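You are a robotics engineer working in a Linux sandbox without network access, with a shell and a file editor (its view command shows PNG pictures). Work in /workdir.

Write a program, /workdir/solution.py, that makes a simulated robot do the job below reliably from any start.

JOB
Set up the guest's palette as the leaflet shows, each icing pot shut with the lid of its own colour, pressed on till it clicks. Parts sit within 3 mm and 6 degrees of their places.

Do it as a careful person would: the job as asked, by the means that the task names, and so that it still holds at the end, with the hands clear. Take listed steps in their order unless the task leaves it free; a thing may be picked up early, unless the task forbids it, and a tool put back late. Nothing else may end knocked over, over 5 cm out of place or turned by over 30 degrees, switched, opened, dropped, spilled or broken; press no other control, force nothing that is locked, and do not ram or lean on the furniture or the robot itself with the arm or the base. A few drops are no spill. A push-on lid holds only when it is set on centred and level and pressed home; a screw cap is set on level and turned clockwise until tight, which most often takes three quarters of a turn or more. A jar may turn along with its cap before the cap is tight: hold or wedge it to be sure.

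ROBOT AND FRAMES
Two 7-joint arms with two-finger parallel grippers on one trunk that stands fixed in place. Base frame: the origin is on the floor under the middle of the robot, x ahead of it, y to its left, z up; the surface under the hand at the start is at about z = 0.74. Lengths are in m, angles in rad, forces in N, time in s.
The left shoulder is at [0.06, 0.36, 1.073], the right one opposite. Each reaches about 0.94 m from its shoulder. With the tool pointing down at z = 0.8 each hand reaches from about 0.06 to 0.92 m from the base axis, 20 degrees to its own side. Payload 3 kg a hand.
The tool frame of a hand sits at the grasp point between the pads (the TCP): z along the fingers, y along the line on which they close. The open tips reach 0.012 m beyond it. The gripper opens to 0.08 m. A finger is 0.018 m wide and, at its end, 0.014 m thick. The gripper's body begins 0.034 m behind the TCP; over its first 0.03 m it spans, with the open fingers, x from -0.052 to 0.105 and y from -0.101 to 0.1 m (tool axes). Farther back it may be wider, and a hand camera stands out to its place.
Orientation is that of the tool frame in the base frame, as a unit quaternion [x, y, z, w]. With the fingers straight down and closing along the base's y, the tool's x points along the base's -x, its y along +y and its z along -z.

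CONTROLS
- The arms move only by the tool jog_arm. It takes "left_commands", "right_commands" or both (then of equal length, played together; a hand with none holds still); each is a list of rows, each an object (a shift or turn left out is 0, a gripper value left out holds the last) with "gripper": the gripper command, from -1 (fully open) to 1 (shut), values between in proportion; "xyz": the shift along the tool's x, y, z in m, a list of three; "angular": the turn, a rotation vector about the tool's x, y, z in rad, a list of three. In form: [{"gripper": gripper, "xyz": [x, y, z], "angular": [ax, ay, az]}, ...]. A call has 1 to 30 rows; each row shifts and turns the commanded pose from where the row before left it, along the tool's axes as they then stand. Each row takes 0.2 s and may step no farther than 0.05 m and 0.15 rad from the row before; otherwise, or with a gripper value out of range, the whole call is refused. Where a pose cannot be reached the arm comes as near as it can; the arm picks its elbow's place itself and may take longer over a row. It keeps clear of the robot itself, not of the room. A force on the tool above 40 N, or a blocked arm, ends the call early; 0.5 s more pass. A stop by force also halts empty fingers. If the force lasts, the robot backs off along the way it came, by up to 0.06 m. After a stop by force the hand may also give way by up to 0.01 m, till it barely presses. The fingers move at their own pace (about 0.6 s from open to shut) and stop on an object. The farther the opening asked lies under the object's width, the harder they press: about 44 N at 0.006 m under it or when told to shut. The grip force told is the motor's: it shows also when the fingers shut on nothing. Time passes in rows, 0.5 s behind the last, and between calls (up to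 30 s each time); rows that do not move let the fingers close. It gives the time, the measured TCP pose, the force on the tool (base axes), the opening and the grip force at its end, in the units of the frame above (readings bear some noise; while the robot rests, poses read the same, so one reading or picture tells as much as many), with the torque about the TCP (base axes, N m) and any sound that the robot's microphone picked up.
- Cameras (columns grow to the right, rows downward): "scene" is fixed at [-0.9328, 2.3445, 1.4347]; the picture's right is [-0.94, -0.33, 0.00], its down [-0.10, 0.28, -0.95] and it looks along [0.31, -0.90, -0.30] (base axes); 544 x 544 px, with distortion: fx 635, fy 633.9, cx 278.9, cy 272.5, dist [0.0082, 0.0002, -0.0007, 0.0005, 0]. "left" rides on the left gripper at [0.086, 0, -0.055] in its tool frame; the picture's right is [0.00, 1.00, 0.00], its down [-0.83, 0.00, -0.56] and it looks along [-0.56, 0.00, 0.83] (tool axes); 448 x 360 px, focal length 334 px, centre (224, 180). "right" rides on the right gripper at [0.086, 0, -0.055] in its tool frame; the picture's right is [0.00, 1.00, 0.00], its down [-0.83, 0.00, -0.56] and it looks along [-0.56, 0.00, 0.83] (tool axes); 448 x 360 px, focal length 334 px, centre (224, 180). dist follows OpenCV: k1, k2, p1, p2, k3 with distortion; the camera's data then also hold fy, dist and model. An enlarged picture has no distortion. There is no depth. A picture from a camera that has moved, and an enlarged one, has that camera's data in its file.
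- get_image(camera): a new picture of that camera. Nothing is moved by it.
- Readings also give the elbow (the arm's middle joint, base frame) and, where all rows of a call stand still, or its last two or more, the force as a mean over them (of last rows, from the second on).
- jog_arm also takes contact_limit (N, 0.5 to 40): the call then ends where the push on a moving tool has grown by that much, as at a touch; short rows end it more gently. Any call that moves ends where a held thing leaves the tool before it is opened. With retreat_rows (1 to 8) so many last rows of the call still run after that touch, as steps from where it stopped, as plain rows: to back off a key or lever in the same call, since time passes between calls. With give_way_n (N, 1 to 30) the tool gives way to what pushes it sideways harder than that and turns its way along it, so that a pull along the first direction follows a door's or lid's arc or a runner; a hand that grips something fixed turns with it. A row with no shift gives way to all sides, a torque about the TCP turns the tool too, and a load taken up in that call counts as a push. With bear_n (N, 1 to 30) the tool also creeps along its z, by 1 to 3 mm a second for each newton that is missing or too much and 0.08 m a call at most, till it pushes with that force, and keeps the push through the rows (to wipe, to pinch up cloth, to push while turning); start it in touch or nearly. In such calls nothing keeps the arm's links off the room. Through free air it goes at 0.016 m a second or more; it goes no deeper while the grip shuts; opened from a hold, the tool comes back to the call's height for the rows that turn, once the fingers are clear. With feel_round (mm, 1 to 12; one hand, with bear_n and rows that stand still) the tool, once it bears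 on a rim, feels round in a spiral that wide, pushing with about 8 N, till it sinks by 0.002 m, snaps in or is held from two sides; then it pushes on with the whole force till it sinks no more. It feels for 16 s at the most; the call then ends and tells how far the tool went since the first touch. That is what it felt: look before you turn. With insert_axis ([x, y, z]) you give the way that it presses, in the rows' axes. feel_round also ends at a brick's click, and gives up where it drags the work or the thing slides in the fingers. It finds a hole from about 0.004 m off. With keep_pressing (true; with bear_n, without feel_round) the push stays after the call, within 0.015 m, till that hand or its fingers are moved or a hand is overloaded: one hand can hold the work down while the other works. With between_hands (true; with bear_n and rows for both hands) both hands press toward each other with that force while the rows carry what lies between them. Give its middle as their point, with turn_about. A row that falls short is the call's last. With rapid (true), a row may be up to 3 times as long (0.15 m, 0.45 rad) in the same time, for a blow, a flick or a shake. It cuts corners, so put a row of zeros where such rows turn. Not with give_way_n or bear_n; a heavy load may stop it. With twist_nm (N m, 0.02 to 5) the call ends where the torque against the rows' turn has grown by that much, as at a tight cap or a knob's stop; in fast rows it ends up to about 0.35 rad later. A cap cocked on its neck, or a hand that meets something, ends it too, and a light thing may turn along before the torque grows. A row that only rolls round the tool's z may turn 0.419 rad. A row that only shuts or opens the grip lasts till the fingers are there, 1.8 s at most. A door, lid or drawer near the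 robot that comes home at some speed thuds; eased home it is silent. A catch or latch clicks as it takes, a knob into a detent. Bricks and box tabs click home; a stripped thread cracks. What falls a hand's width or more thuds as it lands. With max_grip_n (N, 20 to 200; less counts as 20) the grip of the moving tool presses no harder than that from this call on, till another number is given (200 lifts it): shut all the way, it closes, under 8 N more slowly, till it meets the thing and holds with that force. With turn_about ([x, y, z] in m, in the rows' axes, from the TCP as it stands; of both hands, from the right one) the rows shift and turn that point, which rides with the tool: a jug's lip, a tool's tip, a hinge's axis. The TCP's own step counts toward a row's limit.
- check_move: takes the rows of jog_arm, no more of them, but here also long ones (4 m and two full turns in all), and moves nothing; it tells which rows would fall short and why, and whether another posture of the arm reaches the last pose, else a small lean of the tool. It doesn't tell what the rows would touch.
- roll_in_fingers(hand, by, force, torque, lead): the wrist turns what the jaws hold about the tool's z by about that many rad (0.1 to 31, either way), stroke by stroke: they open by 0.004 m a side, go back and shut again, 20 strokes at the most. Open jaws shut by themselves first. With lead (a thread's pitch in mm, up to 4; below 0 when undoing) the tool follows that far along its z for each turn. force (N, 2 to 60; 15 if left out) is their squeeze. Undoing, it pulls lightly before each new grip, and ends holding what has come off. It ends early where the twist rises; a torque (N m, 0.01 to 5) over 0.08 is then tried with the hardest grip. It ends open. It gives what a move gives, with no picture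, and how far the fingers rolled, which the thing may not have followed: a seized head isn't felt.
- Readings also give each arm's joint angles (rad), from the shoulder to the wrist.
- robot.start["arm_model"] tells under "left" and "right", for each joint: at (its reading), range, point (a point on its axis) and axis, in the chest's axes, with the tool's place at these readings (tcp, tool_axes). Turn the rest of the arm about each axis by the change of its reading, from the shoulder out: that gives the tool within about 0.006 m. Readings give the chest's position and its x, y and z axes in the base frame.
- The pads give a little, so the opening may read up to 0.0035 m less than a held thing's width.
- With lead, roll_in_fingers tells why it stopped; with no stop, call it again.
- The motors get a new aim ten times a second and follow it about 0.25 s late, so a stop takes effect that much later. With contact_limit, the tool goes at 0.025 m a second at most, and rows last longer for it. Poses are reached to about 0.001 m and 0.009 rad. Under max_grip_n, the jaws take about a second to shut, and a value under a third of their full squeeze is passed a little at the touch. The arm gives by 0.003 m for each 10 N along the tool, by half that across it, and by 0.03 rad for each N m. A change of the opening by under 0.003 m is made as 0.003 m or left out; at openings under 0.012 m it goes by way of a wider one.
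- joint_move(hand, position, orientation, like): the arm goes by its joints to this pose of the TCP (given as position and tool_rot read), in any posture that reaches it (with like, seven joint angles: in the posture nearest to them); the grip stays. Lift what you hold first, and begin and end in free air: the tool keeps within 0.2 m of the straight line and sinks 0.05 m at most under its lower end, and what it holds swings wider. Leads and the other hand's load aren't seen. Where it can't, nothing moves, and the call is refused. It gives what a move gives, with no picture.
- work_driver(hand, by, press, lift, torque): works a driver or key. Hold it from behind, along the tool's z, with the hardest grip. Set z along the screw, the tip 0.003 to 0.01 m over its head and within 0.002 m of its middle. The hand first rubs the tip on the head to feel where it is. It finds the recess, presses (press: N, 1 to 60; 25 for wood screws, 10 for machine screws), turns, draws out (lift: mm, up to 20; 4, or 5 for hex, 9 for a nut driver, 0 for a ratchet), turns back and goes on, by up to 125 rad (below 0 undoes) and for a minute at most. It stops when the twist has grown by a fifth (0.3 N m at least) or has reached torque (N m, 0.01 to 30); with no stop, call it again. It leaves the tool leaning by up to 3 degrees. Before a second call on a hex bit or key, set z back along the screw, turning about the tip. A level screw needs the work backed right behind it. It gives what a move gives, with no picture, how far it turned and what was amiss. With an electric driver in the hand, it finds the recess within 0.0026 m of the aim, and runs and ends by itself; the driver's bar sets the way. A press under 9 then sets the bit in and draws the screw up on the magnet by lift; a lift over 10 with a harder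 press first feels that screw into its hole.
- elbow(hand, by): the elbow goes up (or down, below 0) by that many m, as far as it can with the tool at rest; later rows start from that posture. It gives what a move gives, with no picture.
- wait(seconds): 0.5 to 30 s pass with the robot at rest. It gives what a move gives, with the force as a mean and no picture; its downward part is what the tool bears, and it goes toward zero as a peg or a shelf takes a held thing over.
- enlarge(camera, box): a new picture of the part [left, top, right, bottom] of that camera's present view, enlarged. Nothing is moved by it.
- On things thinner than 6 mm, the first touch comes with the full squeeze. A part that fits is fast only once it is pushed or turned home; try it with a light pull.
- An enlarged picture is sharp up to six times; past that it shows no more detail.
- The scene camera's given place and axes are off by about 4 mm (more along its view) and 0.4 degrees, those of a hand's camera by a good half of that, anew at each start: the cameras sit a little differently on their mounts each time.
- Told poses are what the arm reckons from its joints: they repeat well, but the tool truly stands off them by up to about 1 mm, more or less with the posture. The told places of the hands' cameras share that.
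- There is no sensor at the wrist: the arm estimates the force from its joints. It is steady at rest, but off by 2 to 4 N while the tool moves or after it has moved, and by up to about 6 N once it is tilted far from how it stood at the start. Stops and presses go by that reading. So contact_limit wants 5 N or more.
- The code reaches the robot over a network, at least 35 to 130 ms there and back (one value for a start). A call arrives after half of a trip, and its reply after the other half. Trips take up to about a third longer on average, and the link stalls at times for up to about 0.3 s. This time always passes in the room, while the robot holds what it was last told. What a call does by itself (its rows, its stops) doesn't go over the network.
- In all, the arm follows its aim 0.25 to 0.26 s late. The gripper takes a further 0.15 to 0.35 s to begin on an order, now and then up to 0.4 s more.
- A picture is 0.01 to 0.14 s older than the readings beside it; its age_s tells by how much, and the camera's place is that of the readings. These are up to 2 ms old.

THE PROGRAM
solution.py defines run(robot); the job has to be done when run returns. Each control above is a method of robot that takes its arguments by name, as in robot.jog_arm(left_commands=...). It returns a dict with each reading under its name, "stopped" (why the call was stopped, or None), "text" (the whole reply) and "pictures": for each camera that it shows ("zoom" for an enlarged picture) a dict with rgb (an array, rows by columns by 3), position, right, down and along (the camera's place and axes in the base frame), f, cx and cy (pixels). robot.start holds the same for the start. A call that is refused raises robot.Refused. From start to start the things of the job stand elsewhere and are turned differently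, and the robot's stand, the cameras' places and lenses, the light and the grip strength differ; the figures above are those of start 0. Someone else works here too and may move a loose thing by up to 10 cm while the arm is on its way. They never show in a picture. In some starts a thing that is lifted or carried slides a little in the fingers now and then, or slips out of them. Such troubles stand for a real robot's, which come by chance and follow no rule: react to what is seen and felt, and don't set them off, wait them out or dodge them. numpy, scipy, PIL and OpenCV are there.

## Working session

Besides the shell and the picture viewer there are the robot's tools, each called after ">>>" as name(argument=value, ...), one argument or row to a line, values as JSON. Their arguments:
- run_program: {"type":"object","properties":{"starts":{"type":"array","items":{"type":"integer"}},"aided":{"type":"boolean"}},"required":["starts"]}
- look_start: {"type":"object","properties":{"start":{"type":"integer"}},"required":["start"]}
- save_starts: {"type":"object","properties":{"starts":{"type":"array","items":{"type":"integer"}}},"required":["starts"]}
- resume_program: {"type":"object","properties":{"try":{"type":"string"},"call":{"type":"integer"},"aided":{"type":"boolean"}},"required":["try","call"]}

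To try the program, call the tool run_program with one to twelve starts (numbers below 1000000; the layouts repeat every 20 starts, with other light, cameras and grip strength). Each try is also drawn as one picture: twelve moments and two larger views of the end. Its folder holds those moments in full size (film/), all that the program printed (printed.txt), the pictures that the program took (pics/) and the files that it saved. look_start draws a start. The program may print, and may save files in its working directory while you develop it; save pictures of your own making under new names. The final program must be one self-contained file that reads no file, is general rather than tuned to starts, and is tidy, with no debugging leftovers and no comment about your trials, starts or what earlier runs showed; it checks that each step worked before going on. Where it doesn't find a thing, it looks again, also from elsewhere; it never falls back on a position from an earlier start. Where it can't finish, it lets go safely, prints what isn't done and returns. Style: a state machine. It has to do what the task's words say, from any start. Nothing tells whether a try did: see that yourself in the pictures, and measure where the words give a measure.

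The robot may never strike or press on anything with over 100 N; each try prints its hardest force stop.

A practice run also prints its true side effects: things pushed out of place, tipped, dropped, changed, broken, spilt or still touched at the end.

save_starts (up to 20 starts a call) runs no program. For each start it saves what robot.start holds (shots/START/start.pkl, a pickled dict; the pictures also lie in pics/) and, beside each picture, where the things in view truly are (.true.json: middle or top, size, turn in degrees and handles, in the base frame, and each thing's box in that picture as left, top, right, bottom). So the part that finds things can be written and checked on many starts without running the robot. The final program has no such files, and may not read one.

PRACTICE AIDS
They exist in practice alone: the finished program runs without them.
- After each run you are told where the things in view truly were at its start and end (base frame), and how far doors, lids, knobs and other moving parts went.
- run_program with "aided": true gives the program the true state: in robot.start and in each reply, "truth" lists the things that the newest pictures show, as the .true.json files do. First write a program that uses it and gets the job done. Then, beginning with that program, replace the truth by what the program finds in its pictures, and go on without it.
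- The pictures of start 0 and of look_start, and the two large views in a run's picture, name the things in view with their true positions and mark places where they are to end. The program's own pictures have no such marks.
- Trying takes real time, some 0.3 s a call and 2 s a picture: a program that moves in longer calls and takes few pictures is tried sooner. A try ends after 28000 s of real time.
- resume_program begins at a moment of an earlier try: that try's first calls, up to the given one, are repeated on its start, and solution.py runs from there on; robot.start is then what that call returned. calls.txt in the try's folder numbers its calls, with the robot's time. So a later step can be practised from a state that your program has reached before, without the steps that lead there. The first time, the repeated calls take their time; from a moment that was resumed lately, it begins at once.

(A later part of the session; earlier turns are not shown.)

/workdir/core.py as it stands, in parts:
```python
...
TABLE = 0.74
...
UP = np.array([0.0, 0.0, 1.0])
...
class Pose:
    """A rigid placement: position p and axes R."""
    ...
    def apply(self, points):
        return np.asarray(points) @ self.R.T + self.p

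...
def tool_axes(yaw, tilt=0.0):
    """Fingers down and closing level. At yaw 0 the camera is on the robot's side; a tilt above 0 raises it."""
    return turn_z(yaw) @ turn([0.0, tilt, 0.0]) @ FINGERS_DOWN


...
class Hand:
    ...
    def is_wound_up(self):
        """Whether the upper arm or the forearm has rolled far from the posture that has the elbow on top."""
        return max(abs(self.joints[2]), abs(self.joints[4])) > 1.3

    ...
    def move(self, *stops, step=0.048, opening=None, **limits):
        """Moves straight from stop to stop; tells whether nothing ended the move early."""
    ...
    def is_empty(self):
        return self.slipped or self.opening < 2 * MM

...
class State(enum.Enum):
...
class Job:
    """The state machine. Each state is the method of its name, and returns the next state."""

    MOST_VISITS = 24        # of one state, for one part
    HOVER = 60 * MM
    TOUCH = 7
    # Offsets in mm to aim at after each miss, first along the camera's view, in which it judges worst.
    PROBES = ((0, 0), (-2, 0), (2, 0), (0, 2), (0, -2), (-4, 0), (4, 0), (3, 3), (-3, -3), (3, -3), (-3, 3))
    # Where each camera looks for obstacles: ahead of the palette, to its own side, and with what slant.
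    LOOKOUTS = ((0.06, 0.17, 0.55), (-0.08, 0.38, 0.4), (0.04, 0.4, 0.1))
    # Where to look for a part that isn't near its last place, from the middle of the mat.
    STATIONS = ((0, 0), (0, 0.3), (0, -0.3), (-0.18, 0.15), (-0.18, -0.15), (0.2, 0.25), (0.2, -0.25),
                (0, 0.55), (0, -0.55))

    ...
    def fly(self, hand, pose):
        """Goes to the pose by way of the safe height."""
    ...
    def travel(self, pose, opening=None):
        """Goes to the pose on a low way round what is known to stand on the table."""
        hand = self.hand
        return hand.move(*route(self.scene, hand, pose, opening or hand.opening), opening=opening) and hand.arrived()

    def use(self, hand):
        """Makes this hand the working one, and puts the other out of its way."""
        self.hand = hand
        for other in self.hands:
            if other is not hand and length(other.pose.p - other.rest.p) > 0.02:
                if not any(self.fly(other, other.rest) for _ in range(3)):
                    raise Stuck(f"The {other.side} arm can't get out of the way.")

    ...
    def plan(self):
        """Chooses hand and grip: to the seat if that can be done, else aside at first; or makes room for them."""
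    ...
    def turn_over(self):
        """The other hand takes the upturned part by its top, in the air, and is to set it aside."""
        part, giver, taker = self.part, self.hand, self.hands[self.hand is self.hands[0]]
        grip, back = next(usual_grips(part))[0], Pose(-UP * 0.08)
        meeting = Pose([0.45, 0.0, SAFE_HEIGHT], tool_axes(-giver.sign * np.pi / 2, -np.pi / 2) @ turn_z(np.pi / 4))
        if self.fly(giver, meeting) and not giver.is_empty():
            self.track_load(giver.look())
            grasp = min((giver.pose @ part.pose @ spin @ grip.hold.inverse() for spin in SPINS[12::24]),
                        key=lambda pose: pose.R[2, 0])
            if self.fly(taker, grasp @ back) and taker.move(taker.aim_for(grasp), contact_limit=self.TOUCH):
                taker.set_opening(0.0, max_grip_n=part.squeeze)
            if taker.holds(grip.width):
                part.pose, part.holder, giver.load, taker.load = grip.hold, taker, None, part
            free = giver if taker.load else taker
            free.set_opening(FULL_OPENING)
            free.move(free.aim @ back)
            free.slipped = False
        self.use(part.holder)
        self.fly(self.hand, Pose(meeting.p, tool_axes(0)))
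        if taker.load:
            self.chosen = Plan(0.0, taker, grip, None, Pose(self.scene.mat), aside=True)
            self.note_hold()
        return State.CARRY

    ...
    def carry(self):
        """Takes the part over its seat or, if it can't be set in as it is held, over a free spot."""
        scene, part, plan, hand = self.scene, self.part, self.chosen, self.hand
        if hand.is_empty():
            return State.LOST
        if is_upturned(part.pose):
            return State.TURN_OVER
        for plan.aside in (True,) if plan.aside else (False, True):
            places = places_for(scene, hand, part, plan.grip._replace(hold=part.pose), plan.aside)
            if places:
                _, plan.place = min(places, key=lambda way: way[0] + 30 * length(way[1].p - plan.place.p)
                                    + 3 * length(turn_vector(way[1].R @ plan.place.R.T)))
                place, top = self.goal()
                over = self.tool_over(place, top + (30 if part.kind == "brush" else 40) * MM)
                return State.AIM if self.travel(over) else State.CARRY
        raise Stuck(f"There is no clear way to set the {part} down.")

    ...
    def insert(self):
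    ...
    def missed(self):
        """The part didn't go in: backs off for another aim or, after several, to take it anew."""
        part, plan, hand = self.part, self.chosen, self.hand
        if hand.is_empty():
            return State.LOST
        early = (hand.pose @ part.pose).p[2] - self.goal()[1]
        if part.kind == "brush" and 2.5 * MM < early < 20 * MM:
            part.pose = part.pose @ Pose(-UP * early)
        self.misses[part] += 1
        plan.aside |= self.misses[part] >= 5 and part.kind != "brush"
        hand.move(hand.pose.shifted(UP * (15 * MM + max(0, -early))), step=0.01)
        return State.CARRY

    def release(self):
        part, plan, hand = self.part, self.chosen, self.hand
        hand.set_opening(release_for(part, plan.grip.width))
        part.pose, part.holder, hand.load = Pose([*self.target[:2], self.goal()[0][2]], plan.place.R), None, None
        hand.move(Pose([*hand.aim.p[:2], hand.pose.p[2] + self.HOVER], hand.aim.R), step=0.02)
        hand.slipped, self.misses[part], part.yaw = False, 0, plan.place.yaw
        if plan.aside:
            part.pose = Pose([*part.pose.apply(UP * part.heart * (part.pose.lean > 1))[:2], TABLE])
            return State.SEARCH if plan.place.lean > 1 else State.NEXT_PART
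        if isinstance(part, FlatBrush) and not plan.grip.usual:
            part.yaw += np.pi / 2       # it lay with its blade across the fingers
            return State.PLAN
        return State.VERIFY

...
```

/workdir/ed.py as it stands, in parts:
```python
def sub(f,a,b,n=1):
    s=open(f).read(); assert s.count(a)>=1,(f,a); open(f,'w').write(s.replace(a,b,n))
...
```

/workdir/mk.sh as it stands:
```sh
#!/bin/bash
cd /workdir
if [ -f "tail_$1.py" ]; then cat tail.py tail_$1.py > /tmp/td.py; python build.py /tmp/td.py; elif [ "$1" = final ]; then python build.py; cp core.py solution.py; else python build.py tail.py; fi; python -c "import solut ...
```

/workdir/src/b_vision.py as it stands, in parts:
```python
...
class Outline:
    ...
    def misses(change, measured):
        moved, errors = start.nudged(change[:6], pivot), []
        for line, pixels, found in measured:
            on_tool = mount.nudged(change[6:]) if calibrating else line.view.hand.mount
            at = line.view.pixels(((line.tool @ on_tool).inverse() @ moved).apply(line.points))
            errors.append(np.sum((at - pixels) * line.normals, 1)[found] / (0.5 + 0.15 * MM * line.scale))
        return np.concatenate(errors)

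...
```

```bash
cd /workdir && ls runs/028_start69 && grep -n "REFUSED" runs/028_start69/log.txt | head; grep -n "TURN_OVER" runs/028_start69/log.txt; cat tail.py; cat tail_lids.py; cat tail_flip.py
```

```text
calls.txt
clutter.npy
film
film.png
joints.txt
log.txt
pics
printed.txt
scene.pkl
solution.py
views.pkl
238:  REFUSED 568 joint_move it found no way there; nothing moved


# ================= development tail =================
import time as _t, traceback as _tb, pickle as _pk
_LOG=open('log.txt','w'); _JL=open('joints.txt','w',buffering=1); _T0=_t.time()
def log(*a): _LOG.write(' '.join(str(x) for x in a)+'\n'); _LOG.flush()
_print=print
def print(*a):
    log('PRINT',*a)
    if 'is in place' not in str(a[0]): _print(*a)
def mm(v): return np.round(np.array(v,float)*1000,1).tolist()
class Spy:
    def __init__(s,robot): s._r=robot; s.start=robot.start; s.Refused=robot.Refused; s.n=0; s.truth=robot.start.get('truth'); s.clock=0
    def __getattr__(s,name):
        def call(**kw):
            s.n+=1
            try: r=getattr(s._r,name)(**kw)
            except s.Refused as e: log('  REFUSED',s.n,name,str(e)[:200]); raise
            s.clock=r.get('clock',s.clock)
            if r.get('truth') and name=='get_image': s.truth=r['truth']
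            if r.get('stopped'): log('  STOP',s.n,name,{k:v for k,v in kw.items() if 'commands' not in k},r['stopped'],[r.get(k+'_contact_force') for k in ('left','right') if k+'_commands' in kw])
            if name!='check_move' and 'out of reach' in r.get('text',''): log('  SHORT',s.n,[l for l in r['text'].split('\n') if 'out of reach' in l][0][:200])
            if name in('jog_arm','joint_move'):
                sd=kw.get('hand') or ('left' if 'left_commands' in kw else 'right'); _JL.write(f"{s.n} {name} {sd} {r[sd+'_position']} {r[sd+'_joint angles']}\n")
            if r.get('heard'): log('  HEARD',s.n,r['heard'])
            if name=='check_move' and 'every row is in reach' not in r['text']: log('  CHECK',r['text'][:300].replace('\n',' '))
            return r
        return call
_J=None; _VIEWS={}
def _true(part,near):
    T=_J.robot.truth
    if not T: return None
    T=T['things'] if isinstance(T,dict) else T
    nm={'pot':'icing pot','lid':'pot lid','shaker':'sprinkle shaker','palette':'welled palette'}.get(part.kind) or ('flat brush' if part.colour=='red' else 'round brush')
    c=[t for t in T if t['name']==nm]
    return min(c,key=lambda t:length(np.array(t['centre'])-near)) if c else None
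def _cmp(part,pose):
    c=pose.apply(UP*(part.height/2 if part.kind!='palette' else .017)); t=_true(part,c)
    return '' if t is None else f"err {mm(c-t['centre'])} tilt {np.degrees(pose.lean):.1f}/{t['tilt']}"
def _wrap_state(name):
    f=getattr(Job,name)
    def g(self):
        log(f"[{self.robot.n} {self.robot.clock:.0f}s {_t.time()-_T0:.0f}r] {name} {self.part} {self.hand.side if self.hand else ''}")
        r=f(self)
        if name=='plan' and r is State.APPROACH:
            p=self.chosen; log(f"  plan {p.hand.side} cost {p.cost:.2f} tilt {np.degrees(tilt_of(p.grip.hold)):.0f} yaw {np.degrees(p.pick.yaw):.0f} {np.degrees(p.place.yaw):.0f} lean {np.degrees(p.pick.lean):.0f} {np.degrees(p.place.lean):.0f} at {mm(self.part.pose.p)} aside {p.aside and mm(p.place.p)} grip {mm(p.grip.hold.inverse().p)} open {p.grip.opening-p.grip.width:.3f}")
        if name=='search' and self.part.pose: log('  found',mm(self.part.pose.p),_cmp(self.part,self.part.pose))
        if name=='approach' and r is State.GRASP: log('  seen',_cmp(self.part,self.chosen.pick))
        if name=='survey':
            log('  mounts',[(mm(h.told_mount.p),mm(h.mount.p),mm(turn_vector(h.mount.R@h.told_mount.R.T))) for h in self.hands],'pal',mm(self.scene.palette.pose.p),round(np.degrees(self.scene.palette.pose.yaw),2),'missing',[str(p) for p in self.scene.parts.values() if not p.pose])
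            np.save('clutter.npy',self.scene.clutter.data)
            _pk.dump(dict(pal=(self.scene.palette.pose.p,self.scene.palette.pose.R),parts={k:p.pose and (p.pose.p,p.pose.R) for k,p in self.scene.parts.items()}),open('scene.pkl','wb'))
        if name in('insert','press'): log('  left',mm(self.height_left()) if self.part.holder else '','F',self.hand.force.tolist(),'w',self.hand.opening)
        return r
    setattr(Job,name,g)
for _s in State:
    if _s is not State.END: _wrap_state(_s.name.lower())
_look=Hand.look
def _look2(self):
    v=_look(self); v.n=_J.robot.n
    P=lambda p:p and (p.p,p.R)
    _VIEWS[v.n]=dict(side=self.side,opening=self.opening,told=P(self.told_mount),mount=P(self.mount),pose=P(self.pose),aim=P(self.aim),truth=_J.robot.truth,part=_J.part and (_J.part.kind,_J.part.colour),pal=P(_J.scene.palette.pose),
        parts={k:(P(p.pose),p.holder and p.holder.side,p.seated) for k,p in _J.scene.parts.items()},block=_J.scene.block)
    return v
Hand.look=_look2
_tl=Job.track_load
def _tl2(self,view):
    p=self.part; b=p.pose; ok=_tl(self,view); D=b.inverse()@p.pose; d=D.apply(UP*p.grip_at)-UP*p.grip_at
    log(f"  load#{view.n} {'SLID' if ok else 'kept'} by {mm(d)} {np.degrees(turn_vector(D.R)[1]):.1f}deg kin {_cmp(p,view.tool@b)}",_cmp(p,view.tool@p.pose)); return ok
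Job.track_load=_tl2
_fh=Job.note_hold
def _fh2(self):
    p=self.part; b=p.pose; _fh(self); r=p.pose
    D=b.inverse()@r; log(f"  hold#{self.robot.n} by {mm(D.p)} w {self.hand.opening} f {self.hand.squeeze}",_cmp(p,self.hand.pose@r))
Job.note_hold=_fh2
_tp=Job.track_palette
def _tp2(self,*views):
    view=views[0]
    P=self.scene.palette; a=self.scene.seat(self.part).p if self.part else P.pose.p; ok=_tp(self,*views); b=self.scene.seat(self.part).p if self.part else P.pose.p
    log(f"  pal#{view.n} {ok} seatmove {mm(b-a)[:2]} sup %.2f/%d"%support(P,P.pose,[view],self.scene.occluders(P)),_cmp(P,P.pose), 'miss %s'%mm((view.tool@self.part.pose).p-b) if self.part and self.part.holder else ''); return ok
Job.track_palette=_tp2
Job.MOST_VISITS=16
def run(robot):
    global _J
    _J=Job(Spy(robot))
    try: _J.run()
    except Exception: log(_tb.format_exc()); _print(_tb.format_exc()[-600:])
    finally: _pk.dump(_VIEWS,open('views.pkl','wb')); log('end',_J.robot.n,_J.robot.clock,_t.time()-_T0)
_rise=Hand.rise
def _rise2(self,height,**kw):
    r=_rise(self,height,**kw)
    if self.load and self.load.kind=='lid' and -.003<height<0: _PR.append((round(_J.height_left()*1e3,1),float(self.force[2])))
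    return r
Hand.rise=_rise2
_PR=[]; _press=Job.press
def _press2(self):
    _PR[:]=[(round(self.height_left()*1e3,1),float(self.hand.force[2]))]; r=_press(self); log('  prof',r.name,' '.join(f'{a}:{b:.0f}' for a,b in _PR)); return r
Job.press=_press2

_rng=None; _DROPPED=set(); _arm=[False]
P_DROP={'pot':.2,'lid':.25,'shaker':.5,'brush':.5}
_travel=Job.travel
def _travel2(self,pose,opening=None):
    global _rng
    if _rng is None: _rng=np.random.default_rng(int(abs(np.sum(self.robot.start['pictures']['left']['rgb'],dtype=np.int64))))
    p=self.hand.load
    if p and p not in _DROPPED:
        _DROPPED.add(p); _arm[0]=_rng.random()<P_DROP[p.kind]
    try: return _travel(self,pose,opening)
    finally: _arm[0]=False
Job.travel=_travel2
_jog=Hand.jog
def _jog2(self,rows,**kw):
    if _arm[0]:
        _arm[0]=False; k=int(_rng.integers(max(len(rows)-2,1))); rows=[dict(r) for r in rows[:k+3]]
        rows[k]['gripper']=1-2*(self.opening+.005)/.08
        _jog(self,rows+[{}]*3); self.slipped=True; self.aim=self.pose; log('FORCED DROP',self.load,k,mm(self.pose.p)); return False
    return _jog(self,rows,**kw)
Hand.jog=_jog2
_p2=print
def print(*a):
    if 'slipped' in str(a[0]): log('PRINT',*a)
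    else: _p2(*a)
P_DROP={'pot':0,'lid':1,'shaker':0,'brush':0}; _SKIP=set()
def _next(self):
    for p in self.scene.parts.values():
        if not p.seated and self.visits[State.SEARCH,p]>=4 and p not in _SKIP: _SKIP.add(p); log('PRINT SKIPPED',p,'is in place')
    self.part=next((p for p in self.scene.parts.values() if not p.seated and p.kind in('pot','lid') and p not in _SKIP),None)
    if not self.part: return State.WITHDRAW
    return State.PLAN if self.part.pose else State.SEARCH
Job.next_part=_next
def print(*a): log('PRINT',*a)

# harness: one pot and its lid; the lid is first laid upside down by the two hands
_todo=[('pot','teal'),('lid','teal'),('pot','orange'),('lid','orange')]; _flipped=set()
def _next(self):
    self.part=next((self.scene.parts[k] for k in _todo if not self.scene.parts[k].seated),None)
    if not self.part: return State.WITHDRAW
    return State.PLAN if self.part.pose else State.SEARCH
Job.next_part=_next
_carry=Job.carry
def _carry2(self):
    part=self.part
    if part.kind!='lid' or part in _flipped: return _carry(self)
    _flipped.add(part)
    giver,taker=self.hand,self.hands[self.hand is self.hands[0]]
    hold=hold_for(np.pi,.0055,.0085); back=Pose(-UP*.08)
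    meeting=Pose([0.45,0.0,SAFE_HEIGHT],tool_axes(-giver.sign*np.pi/2,-np.pi/2)@turn_z(np.pi/4))
    log('H1',self.fly(giver,meeting),giver.joints)
    grasp=min((giver.pose@part.pose@spin@hold.inverse() for spin in SPINS[12::24]),key=lambda pose:pose.R[2,0])
    log('H2',self.fly(taker,grasp@back),taker.joints); taker.look()
    log('H3',taker.move(taker.aim_for(grasp),contact_limit=7),taker.force,mm(taker.pose.p-grasp.p))
    taker.set_opening(0.,max_grip_n=40); log('H4',taker.opening,taker.force,giver.force); taker.look()
    giver.set_opening(.08); giver.move(giver.aim@back); giver.slipped=False
    part.pose,part.holder,giver.load,taker.load=hold,taker,None,part
    self.use(taker); spot=free_spots(self.scene,part)[0]
    log('H5',self.fly(taker,Pose([*spot[:2],.8],tool_axes(taker.heading(Pose(spot))))))
    taker.rise(-.05,step=.01,contact_limit=6); taker.set_opening(.06); taker.slipped=True
    return State.LOST
Job.carry=_carry2
```

```bash
cd /workdir && sed -n 222,275p runs/028_start69/log.txt | cut -c1-220; awk '$1>=545 && $1<=590' runs/028_start69/joints.txt
```

```text
FORCED DROP green lid 4 [482.2, -283.4, 832.7]
[518 773s 1304r] carry green lid right
[518 773s 1304r] lost green lid right
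PRINT The green lid has slipped out of the fingers.
[519 774s 1305r] search green lid right
  pal#524 True seatmove [0.2, -0.2] sup 0.81/324 err [0.6, -0.1, 0.0] tilt 0.0/0 
  found [491.5, -353.0, 751.0] err [0.5, 0.0, 0.5] tilt 180.0/180
[543 814s 1351r] plan green lid right
  plan right cost 23.18 tilt 160 yaw 38 45 lean 180 180 at [491.5, -353.0, 751.0] aside [352.3, 38.8, 751.0] grip [3.8, 0.0, -4.8] open 0.011
[544 814s 1365r] approach green lid right
  seen err [0.9, 0.6, -0.4] tilt 179.5/180
[547 831s 1372r] grasp green lid right
  hold#552 by [0.0, 0.0, 0.0] w 0.0458 f 32.1 err [1.3, 1.1, -1.3] tilt 179.4/180
[553 839s 1382r] carry green lid right
[553 839s 1382r] turn_over green lid right
  load#557 kept by [-0.0, 0.0, -0.0] 0.0deg kin err [0.2, 1.5, 0.4] tilt 104.0/103 err [0.2, 1.5, 0.4] tilt 104.0/103
  REFUSED 568 joint_move it found no way there; nothing moved
  SHORT 569 left hand out of reach, approached as far as the arm can: row 18 (row 18: joint 5, 6 at its end (1 is at the shoulder); short by 0.002 m and 0.105 rad)
  hold#571 by [-1.4, 0.2, 0.0] w 0.0455 f 31.3 err [-1.5, 1.3, 0.4] tilt 38.5/39
[571 873s 1439r] carry green lid left
  SHORT 572 left hand out of reach, approached as far as the arm can: row 2 (row 2: joint 5, 6 at its end (1 is at the shoulder); short by 0.004 m and 0.07 rad)
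[572 875s 1442r] carry green lid left
  SHORT 573 left hand out of reach, approached as far as the arm can: row 2 (row 2: joint 5, 6 at its end (1 is at the shoulder); short by 0.004 m and 0.052 rad)
[573 876s 1445r] carry green lid left
  SHORT 574 left hand out of reach, approached as far as the arm can: row 2 (row 2: joint 5, 6 at its end (1 is at the shoulder); short by 0.004 m and 0.052 rad)
[574 878s 1447r] carry green lid left
  SHORT 575 left hand out of reach, approached as far as the arm can: row 2 (row 2: joint 5, 6 at its end (1 is at the shoulder); short by 0.004 m and 0.052 rad)
[575 879s 1449r] carry green lid left
  SHORT 576 left hand out of reach, approached as far as the arm can: row 2 (row 2: joint 5, 6 at its end (1 is at the shoulder); short by 0.004 m and 0.052 rad)
[576 881s 1452r] carry green lid left
  SHORT 577 left hand out of reach, approached as far as the arm can: row 2 (row 2: joint 5, 6 at its end (1 is at the shoulder); short by 0.004 m and 0.052 rad)
[577 882s 1454r] carry green lid left
  SHORT 578 left hand out of reach, approached as far as the arm can: row 2 (row 2: joint 5, 6 at its end (1 is at the shoulder); short by 0.003 m and 0.052 rad)
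[578 884s 1457r] carry green lid left
  SHORT 579 left hand out of reach, approached as far as the arm can: row 2 (row 2: joint 5, 6 at its end (1 is at the shoulder); short by 0.003 m and 0.052 rad)
[579 885s 1459r] carry green lid left
  SHORT 580 left hand out of reach, approached as far as the arm can: row 2 (row 2: joint 5, 6 at its end (1 is at the shoulder); short by 0.003 m and 0.052 rad)
[580 886s 1462r] carry green lid left
  SHORT 581 left hand out of reach, approached as far as the arm can: row 2 (row 2: joint 5, 6 at its end (1 is at the shoulder); short by 0.004 m and 0.052 rad)
[581 888s 1464r] carry green lid left
  SHORT 582 left hand out of reach, approached as far as the arm can: row 2 (row 2: joint 5, 6 at its end (1 is at the shoulder); short by 0.004 m and 0.052 rad)
[582 889s 1466r] carry green lid left
  SHORT 583 left hand out of reach, approached as far as the arm can: row 2 (row 2: joint 5, 6 at its end (1 is at the shoulder); short by 0.004 m and 0.052 rad)
[583 891s 1469r] carry green lid left
  SHORT 584 left hand out of reach, approached as far as the arm can: row 2 (row 2: joint 5, 6 at its end (1 is at the shoulder); short by 0.004 m and 0.052 rad)
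PRINT Too many tries at CARRY for the green lid.
[584 892s 1472r] give_up green lid left
  STOP 588 jog_arm {'contact_limit': 7} stopped in row 24 (left hand): the force on the tool changed by as much as was asked; the commanded pose now lies on the row's line, as far along as the tool got [[-1.7, 2.7, -0.3]
[590 915s 1504r] withdraw green lid left
PRINT Not done: green lid, pink lid, yellow lid, white shaker, black shaker, red brush, blue brush.
end 592 920.8 1509.1916813850403
545 jog_arm right [0.4885, -0.3554, 0.8159] [0.442, 0.248, -0.312, 2.585, 1.532, 0.244, -2.0]
548 jog_arm right [0.4892, -0.3543, 0.7707] [0.424, 0.408, -0.284, 2.492, 1.77, 0.267, -2.213]
549 jog_arm right [0.4894, -0.3551, 0.7554] [0.422, 0.461, -0.286, 2.464, 1.838, 0.284, -2.278]
550 jog_arm right [0.4893, -0.3552, 0.7554] [0.422, 0.459, -0.286, 2.464, 1.838, 0.284, -2.278]
553 jog_arm right [0.4889, -0.3553, 0.7746] [0.422, 0.393, -0.284, 2.503, 1.749, 0.264, -2.196]
554 jog_arm right [0.4881, -0.3557, 1.0808] [0.145, -0.511, -0.188, 2.632, 0.173, 0.754, -0.798]
555 joint_move right [0.45, -0.0001, 1.0795] [1.831, -0.312, -1.353, 2.499, 1.784, 1.037, -1.777]
558 jog_arm left [0.2801, 0.5999, 1.1003] [-0.82, -0.733, -0.005, 2.658, -0.005, 1.222, -0.827]
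559 joint_move left [0.4279, 0.095, 1.0803] [-0.934, -0.538, 1.201, 2.864, 2.375, 1.923, -3.187]
560 jog_arm left [0.428, 0.0946, 1.0584] [-1.054, -0.445, 1.316, 2.848, 2.334, 1.929, -3.288]
561 jog_arm left [0.4477, 0.0202, 1.0769] [-0.944, -0.44, 1.4, 2.717, 2.517, 1.733, -3.234]
562 jog_arm left [0.4474, 0.0198, 1.0769] [-0.942, -0.442, 1.4, 2.717, 2.517, 1.733, -3.234]
563 jog_arm right [0.4499, 0.0, 1.0796] [1.831, -0.312, -1.353, 2.499, 1.784, 1.037, -1.775]
564 jog_arm right [0.45, -0.0807, 1.0804] [1.536, -0.478, -1.251, 2.597, 1.539, 1.023, -1.714]
565 jog_arm right [0.4498, -0.0802, 1.08] [1.538, -0.476, -1.253, 2.595, 1.539, 1.025, -1.714]
566 joint_move right [0.2803, -0.6002, 1.1] [-0.819, -0.735, -0.007, 2.66, -0.007, 1.218, -0.822]
567 jog_arm left [0.4476, 0.0198, 1.0796] [-0.927, -0.447, 1.384, 2.719, 2.519, 1.73, -3.225]
569 jog_arm left [0.449, 0.0077, 1.0794] [-1.084, -0.243, 1.909, 1.951, 2.857, -0.571, -2.69]
572 jog_arm left [0.4488, 0.0089, 1.0844] [-1.066, -0.232, 1.895, 1.948, 2.843, -0.581, -2.684]
573 jog_arm left [0.4495, 0.009, 1.0856] [-1.056, -0.227, 1.887, 1.953, 2.834, -0.574, -2.676]
574 jog_arm left [0.4509, 0.0093, 1.0855] [-1.068, -0.225, 1.894, 1.95, 2.84, -0.576, -2.683]
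575 jog_arm left [0.4505, 0.0094, 1.0856] [-1.056, -0.223, 1.883, 1.953, 2.836, -0.572, -2.667]
576 jog_arm left [0.4514, 0.0102, 1.0847] [-1.065, -0.225, 1.89, 1.953, 2.84, -0.569, -2.674]
577 jog_arm left [0.4516, 0.0101, 1.0855] [-1.063, -0.223, 1.888, 1.951, 2.838, -0.572, -2.672]
578 jog_arm left [0.4525, 0.0101, 1.0854] [-1.073, -0.23, 1.895, 1.946, 2.845, -0.576, -2.672]
579 jog_arm left [0.4522, 0.0111, 1.0855] [-1.054, -0.222, 1.88, 1.957, 2.834, -0.567, -2.66]
580 jog_arm left [0.4535, 0.0111, 1.0855] [-1.084, -0.227, 1.901, 1.944, 2.852, -0.576, -2.672]
581 jog_arm left [0.4535, 0.0112, 1.0855] [-1.079, -0.225, 1.897, 1.948, 2.848, -0.574, -2.669]
582 jog_arm left [0.4545, 0.0126, 1.0857] [-1.082, -0.223, 1.897, 1.948, 2.847, -0.572, -2.67]
583 jog_arm left [0.4544, 0.0125, 1.0856] [-1.072, -0.225, 1.887, 1.951, 2.845, -0.569, -2.656]
584 jog_arm left [0.4551, 0.0127, 1.0847] [-1.098, -0.223, 1.908, 1.944, 2.859, -0.574, -2.672]
585 jog_arm left [0.3915, 0.0387, 1.0846] [-0.269, -0.246, 1.18, 2.162, 2.801, -0.565, -2.541]
586 jog_arm left [0.3928, 0.0383, 0.982] [-0.754, -0.286, 1.777, 2.337, 2.499, -0.33, -2.077]
587 jog_arm left [0.3936, 0.0382, 0.8401] [-0.986, -0.78, 2.114, 2.4, 2.471, 0.082, -1.669]
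588 jog_arm left [0.3942, 0.038, 0.7663] [-0.986, -1.077, 2.203, 2.349, 2.545, 0.243, -1.504]
589 jog_arm left [0.3932, 0.0379, 0.7663] [-0.983, -1.077, 2.204, 2.349, 2.546, 0.241, -1.504]
590 jog_arm left [0.3928, 0.038, 0.826] [-0.949, -0.873, 2.115, 2.414, 2.414, 0.145, -1.529]
```

```bash
cd /workdir && grep -n "SKIPPED\|Too many\|Not done" runs/028_start64/log.txt; grep -n "lean 79" runs/028_start64/log.txt; tail -90 runs/028_start64/log.txt | cut -c1-200
```

```text
242:PRINT Too many tries at CARRY for the teal lid.
246:PRINT Not done: teal lid, orange lid, purple lid, green lid, pink lid, yellow lid, white shaker, black shaker, red brush, blue brush.
115:  plan right cost 17.97 tilt -40 yaw 118 68 lean 79 14 at [407.4, -19.7, 766.3] aside [310.2, -44.4, 745.6] grip [-7.1, 0.0, 13.9] open 0.011
  load#359 kept by [0.0, 0.0, 0.0] 0.0deg kin err [-37.3, 234.6, 77.6] tilt 0.7/0 err [-37.3, 234.6, 77.6] tilt 0.7/0
  pal#359 True seatmove [0.1, 0.1] sup 0.90/102 err [-0.1, 1.1, 0.0] tilt 0.0/0 miss [1.0, 0.6, 47.8]
[361 504s 843r] press teal lid right
  left 8.0 F [-2.1, -2.9, 11.1] w 0.0456
  prof MISSED 9.7:0 8.7:1 8.1:3 8.1:7 8.0:11
[365 508s 850r] missed teal lid right
[366 509s 852r] carry teal lid right
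[367 510s 855r] aim teal lid right
  load#369 kept by [0.0, 0.0, 0.0] 0.0deg kin err [-37.1, 234.9, 78.2] tilt 0.6/0 err [-37.1, 234.9, 78.2] tilt 0.6/0
  pal#369 True seatmove [0.0, 0.0] sup 0.93/97 err [-0.1, 1.1, 0.0] tilt 0.0/0 miss [1.2, 0.9, 48.4]
[371 515s 866r] press teal lid right
  left 7.9 F [-1.3, -3.0, 9.1] w 0.0456
  prof MISSED 10.8:-0 9.6:0 7.9:3 7.9:5 7.9:9
[375 518s 873r] missed teal lid right
[376 520s 875r] carry teal lid right
[377 521s 878r] aim teal lid right
  load#379 kept by [0.0, 0.0, 0.0] 0.0deg kin err [-36.8, 235.3, 77.9] tilt 0.6/0 err [-36.8, 235.3, 77.9] tilt 0.6/0
  pal#379 True seatmove [-0.0, 0.1] sup 0.89/100 err [-0.1, 1.3, 0.0] tilt 0.0/0 miss [1.6, 1.2, 48.1]
[381 526s 890r] press teal lid right
  left 8.2 F [-2.0, -2.3, 11.0] w 0.0456
  prof MISSED 11.7:2 9.3:1 8.4:2 8.3:6 8.2:9 8.2:11
[386 530s 897r] missed teal lid right
[387 531s 900r] carry teal lid right
[388 532s 902r] aim teal lid right
  load#390 kept by [0.0, 0.0, 0.0] 0.0deg kin err [-36.9, 235.5, 77.4] tilt 0.5/0 err [-36.9, 235.5, 77.4] tilt 0.5/0
  pal#390 True seatmove [-0.0, 0.1] sup 0.94/95 err [-0.2, 0.3, 0.0] tilt 0.0/0 miss [1.5, 1.3, 47.6]
[392 538s 915r] press teal lid right
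  left 7.8 F [-0.4, -1.2, 12.0] w 0.0456
  prof MISSED 10.5:1 9.6:1 8.1:1 7.9:6 7.9:8 7.8:12
[397 542s 922r] missed teal lid right
[398 543s 925r] carry teal lid right
[399 545s 929r] aim teal lid right
  load#401 kept by [0.0, 0.0, 0.0] 0.0deg kin err [-114.8, 216.4, 40.2] tilt 0.6/0 err [-114.8, 216.4, 40.2] tilt 0.6/0
  pal#401 False seatmove [0.0, 0.0] sup 1.00/11 err [-0.2, 0.3, 0.0] tilt 0.0/0 miss [-76.4, -17.9, 10.4]
[402 549s 937r] insert teal lid right
  STOP 403 jog_arm {'contact_limit': 7} stopped in row 10 (right hand): the force on the tool changed by as much as was asked; the commanded pose now lies on the row's line, as far along as the tool g
  left 0.1 F [0.4, -0.9, 1.3] w 0.0456
[403 552s 942r] release teal lid right
[405 554s 945r] plan teal lid right
  plan right cost 0.23 tilt 0 yaw 30 52 lean 0 0 at [307.9, -5.9, 740.0] aside False grip [0.0, 0.0, 14.3] open 0.013
[406 554s 946r] approach teal lid right
  seen err [-119.4, 213.3, 0.5] tilt 0.0/0
[409 558s 951r] grasp teal lid right
  hold#416 by [0.2, 0.6, 0.0] w 0.046 f 34.7 err [-119.4, 213.9, 0.5] tilt 0.1/0
[417 567s 967r] carry teal lid right
[418 569s 971r] aim teal lid right
  load#420 kept by [0.0, 0.0, 0.0] 0.0deg kin err [-38.1, 234.2, 77.9] tilt 0.1/0 err [-38.1, 234.2, 77.9] tilt 0.1/0
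  pal#420 True seatmove [-0.1, -0.3] sup 0.88/108 err [-0.3, 0.0, 0.0] tilt 0.0/0 miss [0.4, 0.2, 48.1]
[422 574s 982r] press teal lid right
  left 8.2 F [-0.4, -1.9, 11.9] w 0.046
  prof MISSED 10.7:0 9.4:0 8.4:1 8.3:5 8.3:8 8.2:12
[427 578s 991r] missed teal lid right
[428 580s 994r] carry teal lid right
[429 581s 996r] aim teal lid right
  load#431 kept by [0.0, 0.0, 0.0] 0.0deg kin err [-38.6, 234.0, 76.9] tilt 0.5/0 err [-38.6, 234.0, 76.9] tilt 0.5/0
  pal#431 True seatmove [-0.0, -0.0] sup 0.93/102 err [-0.3, 0.0, 0.0] tilt 0.0/0 miss [-0.1, 0.0, 47.1]
[433 586s 1007r] press teal lid right
  left 8.1 F [-1.8, -2.1, 11.1] w 0.046
  prof MISSED 10.6:1 8.9:1 8.2:3 8.1:6 8.1:11
[437 589s 1013r] missed teal lid right
[438 590s 1015r] carry teal lid right
[439 592s 1017r] aim teal lid right
  load#441 kept by [0.0, 0.0, 0.0] 0.0deg kin err [-38.5, 234.1, 77.6] tilt 0.1/0 err [-38.5, 234.1, 77.6] tilt 0.1/0
  pal#441 True seatmove [0.1, 0.2] sup 0.93/107 err [-0.2, 0.1, 0.0] tilt 0.0/0 miss [-0.0, -0.1, 47.8]
[443 597s 1030r] press teal lid right
  left 7.9 F [-0.6, -3.2, 12.0] w 0.046
  prof MISSED 11.0:-0 8.9:0 8.0:1 8.0:5 7.9:8 7.9:12
[448 601s 1039r] missed teal lid right
[449 602s 1041r] carry teal lid right
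[450 603s 1043r] aim teal lid right
  load#452 kept by [0.0, 0.0, 0.0] 0.0deg kin err [-38.3, 234.0, 77.3] tilt 0.2/0 err [-38.3, 234.0, 77.3] tilt 0.2/0
  pal#452 True seatmove [0.1, 0.0] sup 0.92/104 err [-0.1, 0.2, 0.0] tilt 0.0/0 miss [-0.0, -0.2, 47.5]
[454 608s 1054r] press teal lid right
  left 7.9 F [-2.4, -3.7, 13.5] w 0.046
  prof MISSED 11.4:2 9.8:2 8.0:2 7.9:6 7.9:8 7.9:14
[459 612s 1063r] missed teal lid right
[460 613s 1065r] carry teal lid right
[461 614s 1067r] aim teal lid right
  load#463 kept by [0.0, 0.0, 0.0] 0.0deg kin err [-38.2, 233.8, 77.9] tilt 0.4/0 err [-38.2, 233.8, 77.9] tilt 0.4/0
  pal#463 True seatmove [0.3, -0.2] sup 0.91/105 err [0.2, -0.0, 0.0] tilt 0.0/0 miss [-0.1, -0.2, 48.1]
[465 620s 1077r] press teal lid right
  left 7.9 F [-1.6, -1.4, 8.3] w 0.046
  prof MISSED 11.4:0 10.1:0 8.6:0 8.1:3 7.9:8
[469 623s 1083r] missed teal lid right
PRINT Too many tries at CARRY for the teal lid.
[470 624s 1088r] give_up teal lid right
  STOP 472 jog_arm {'contact_limit': 7} stopped in row 15 (right hand): the force on the tool changed by as much as was asked; the commanded pose now lies on the row's line, as far along as the tool g
[474 632s 1101r] withdraw teal lid right
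PRINT Not done: teal lid, orange lid, purple lid, green lid, pink lid, yellow lid, white shaker, black shaker, red brush, blue brush.
end 476 638.5 1108.4979829788208
```

```bash
cd /workdir && rm -rf src_v6 && cp -r src src_v6 && cat ed.py && cat > /tmp/e1.py <<'EOF'
import sys; sys.path.insert(0,'/workdir')
from ed import *
sub(G,'''        self.use(part.holder)
        self.fly(self.hand, Pose(meeting.p, tool_axes(0)))
''','''        self.use(part.holder)
        self.hand.move(self.hand.aim @ back)
        self.fly(self.hand, self.hand.rest)
''')
sub(G,'''                return State.AIM if self.travel(over) else State.CARRY
''','''                if self.travel(over):
                    return State.AIM
                if hand.is_wound_up() and not hand.is_empty():
                    self.fly(hand, hand.rest)
                return State.CARRY
''')
sub(G,'''        plan.aside |= self.misses[part] >= 5 and part.kind != "brush"
''','''        plan.aside |= self.misses[part] >= self.MOST_MISSES and part.kind != "brush"
''')
sub(G,'''    MOST_VISITS = 24        # of one state, for one part
''','''    MOST_VISITS = 24        # of one state, for one part
    MOST_MISSES = 5         # with one grip
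''')
sub(G,'''        hand.slipped, self.misses[part], part.yaw = False, 0, plan.place.yaw
        if plan.aside:
            part.pose = Pose([*part.pose.apply(UP * part.heart * (part.pose.lean > 1))[:2], TABLE])
            return State.SEARCH if plan.place.lean > 1 else State.NEXT_PART
''','''        surely_upright = plan.grip.usual and plan.place.lean < 1 and self.misses[part] < self.MOST_MISSES
        hand.slipped, self.misses[part], part.yaw = False, 0, plan.place.yaw
        if plan.aside:
            part.pose = Pose([*part.pose.apply(UP * part.heart * (part.pose.lean > 1))[:2], TABLE])
            return State.NEXT_PART if surely_upright else State.SEARCH
''')
EOF
python /tmp/e1.py && ./mk.sh lids && diff -r src src_v6; cat sm.py ck.py
```

```text
def sub(f,a,b,n=1):
    s=open(f).read(); assert s.count(a)>=1,(f,a); open(f,'w').write(s.replace(a,b,n))
def between(f,a,b,new):
    s=open(f).read(); i=s.index(a); j=s.index(b,i) if b else len(s); open(f,'w').write(s[:i]+new+s[j:])
A,B,C,D,E,F,G=['src/'+n+'.py' for n in 'a_head b_vision c_find d_stereo e_scene f_hand g_job'.split()]
diff -r src/g_job.py src_v6/g_job.py
35d34
<     MOST_MISSES = 5         # with one grip
396,397c395
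<         self.hand.move(self.hand.aim @ back)
<         self.fly(self.hand, self.hand.rest)
---
>         self.fly(self.hand, Pose(meeting.p, tool_axes(0)))
437,441c435
<                 if self.travel(over):
<                     return State.AIM
<                 if hand.is_wound_up() and not hand.is_empty():
<                     self.fly(hand, hand.rest)
<                 return State.CARRY
---
>                 return State.AIM if self.travel(over) else State.CARRY
515c509
<         plan.aside |= self.misses[part] >= self.MOST_MISSES and part.kind != "brush"
---
>         plan.aside |= self.misses[part] >= 5 and part.kind != "brush"
524d517
<         surely_upright = plan.grip.usual and plan.place.lean < 1 and self.misses[part] < self.MOST_MISSES
528c521
<             return State.NEXT_PART if surely_upright else State.SEARCH
---
>             return State.SEARCH if plan.place.lean > 1 else State.NEXT_PART
import sys,re,glob
for f in sorted(sum((glob.glob(f'runs/{a}*/log.txt') for a in sys.argv[1:]),[])):
    print('==',f[5:-8]); on=False; s=''; t0=0; nm=0
    for l in open(f).read().split('\n'):
        m=re.match(r'\[(\d+) (\d+)s',l)
        if m: n,t=m.groups(); t=int(t)
        if ('PRINT' in l and 'is in place' not in l and 'set up' not in l and not on): on=True; s=f'#{n} '; t0=t; nm=0
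        if not on: continue
        if 'PRINT' in l:
            x=l[6:].replace('The ','').replace(' has slipped out of the fingers.',' SLIP').replace(' is not between the fingers as it should be.',' NOGRIP').replace(' is no longer where it was.',' GONE').replace('No hand has a clear way to take the','NOPLAN')
            if 'is in place' in l: print(s[:520],f'=> OK {t-t0}s'); on=False
            elif x not in s[-60:]: s+=x+'; '
        elif l.startswith('  found'):
            m=re.search(r'found \[(\S+), (\S+), (\S+)\] (?:err (\[.*\]) tilt (\S+))?',l); e=m.group(4) and max(map(abs,eval(m.group(4)))); x=f"z{float(m.group(3))-740:.0f} e{e} t{m.group(5)}; "
            if 'NOPLAN' not in s[-30:]: s+=x
        elif l.startswith('  plan'):
            m=re.search(r'plan (\w)\w+ cost (\S+) tilt (\S+) .*lean (\S+) (\S+) .*aside (\S)',l); s+=f"P({m.group(1)} c{float(m.group(2)):.0f} rel{m.group(3)} {'seat' if m.group(6)=='F' else 'aside'+m.group(5)}) "
        elif '] missed' in l: s+='m '
        elif 'SLID' in l: s+='SLID '
        elif 'SHORT' in l or 'REFUSED' in l: s+=l.split()[0]+' '
    if on: print(s[:600],'=> END')
import sys,re,glob,collections
for f in sorted(sum((glob.glob(f'runs/{a}*/log.txt') for a in sys.argv[1:]),[])):
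    L=open(f).read(); c=collections.Counter(re.findall(r'\] (missed|search|follow_palette) ',L))
    stops=[l for l in L.split('\n') if 'STOP' in l]
    seen=[max(map(abs,eval(m)[:2])) for m in re.findall(r'seen err (\[.*?\])',L)]
    costs=[float(x) for x in re.findall(r'plan \w+ cost (\S+)',L)]
    print(f[5:-8],dict(c),'stops',len(stops),'short',L.count('SHORT'),'ref',L.count('REFUSED'),'slid',L.count('SLID'),'aside',len(re.findall(r'aside \[',L)),'seen',max(seen,default=0),'cost',max(costs,default=0),'missedparts',re.findall(r'\] missed (\w+ \w+)',L),L.strip().split('\n')[-1][:22])
```

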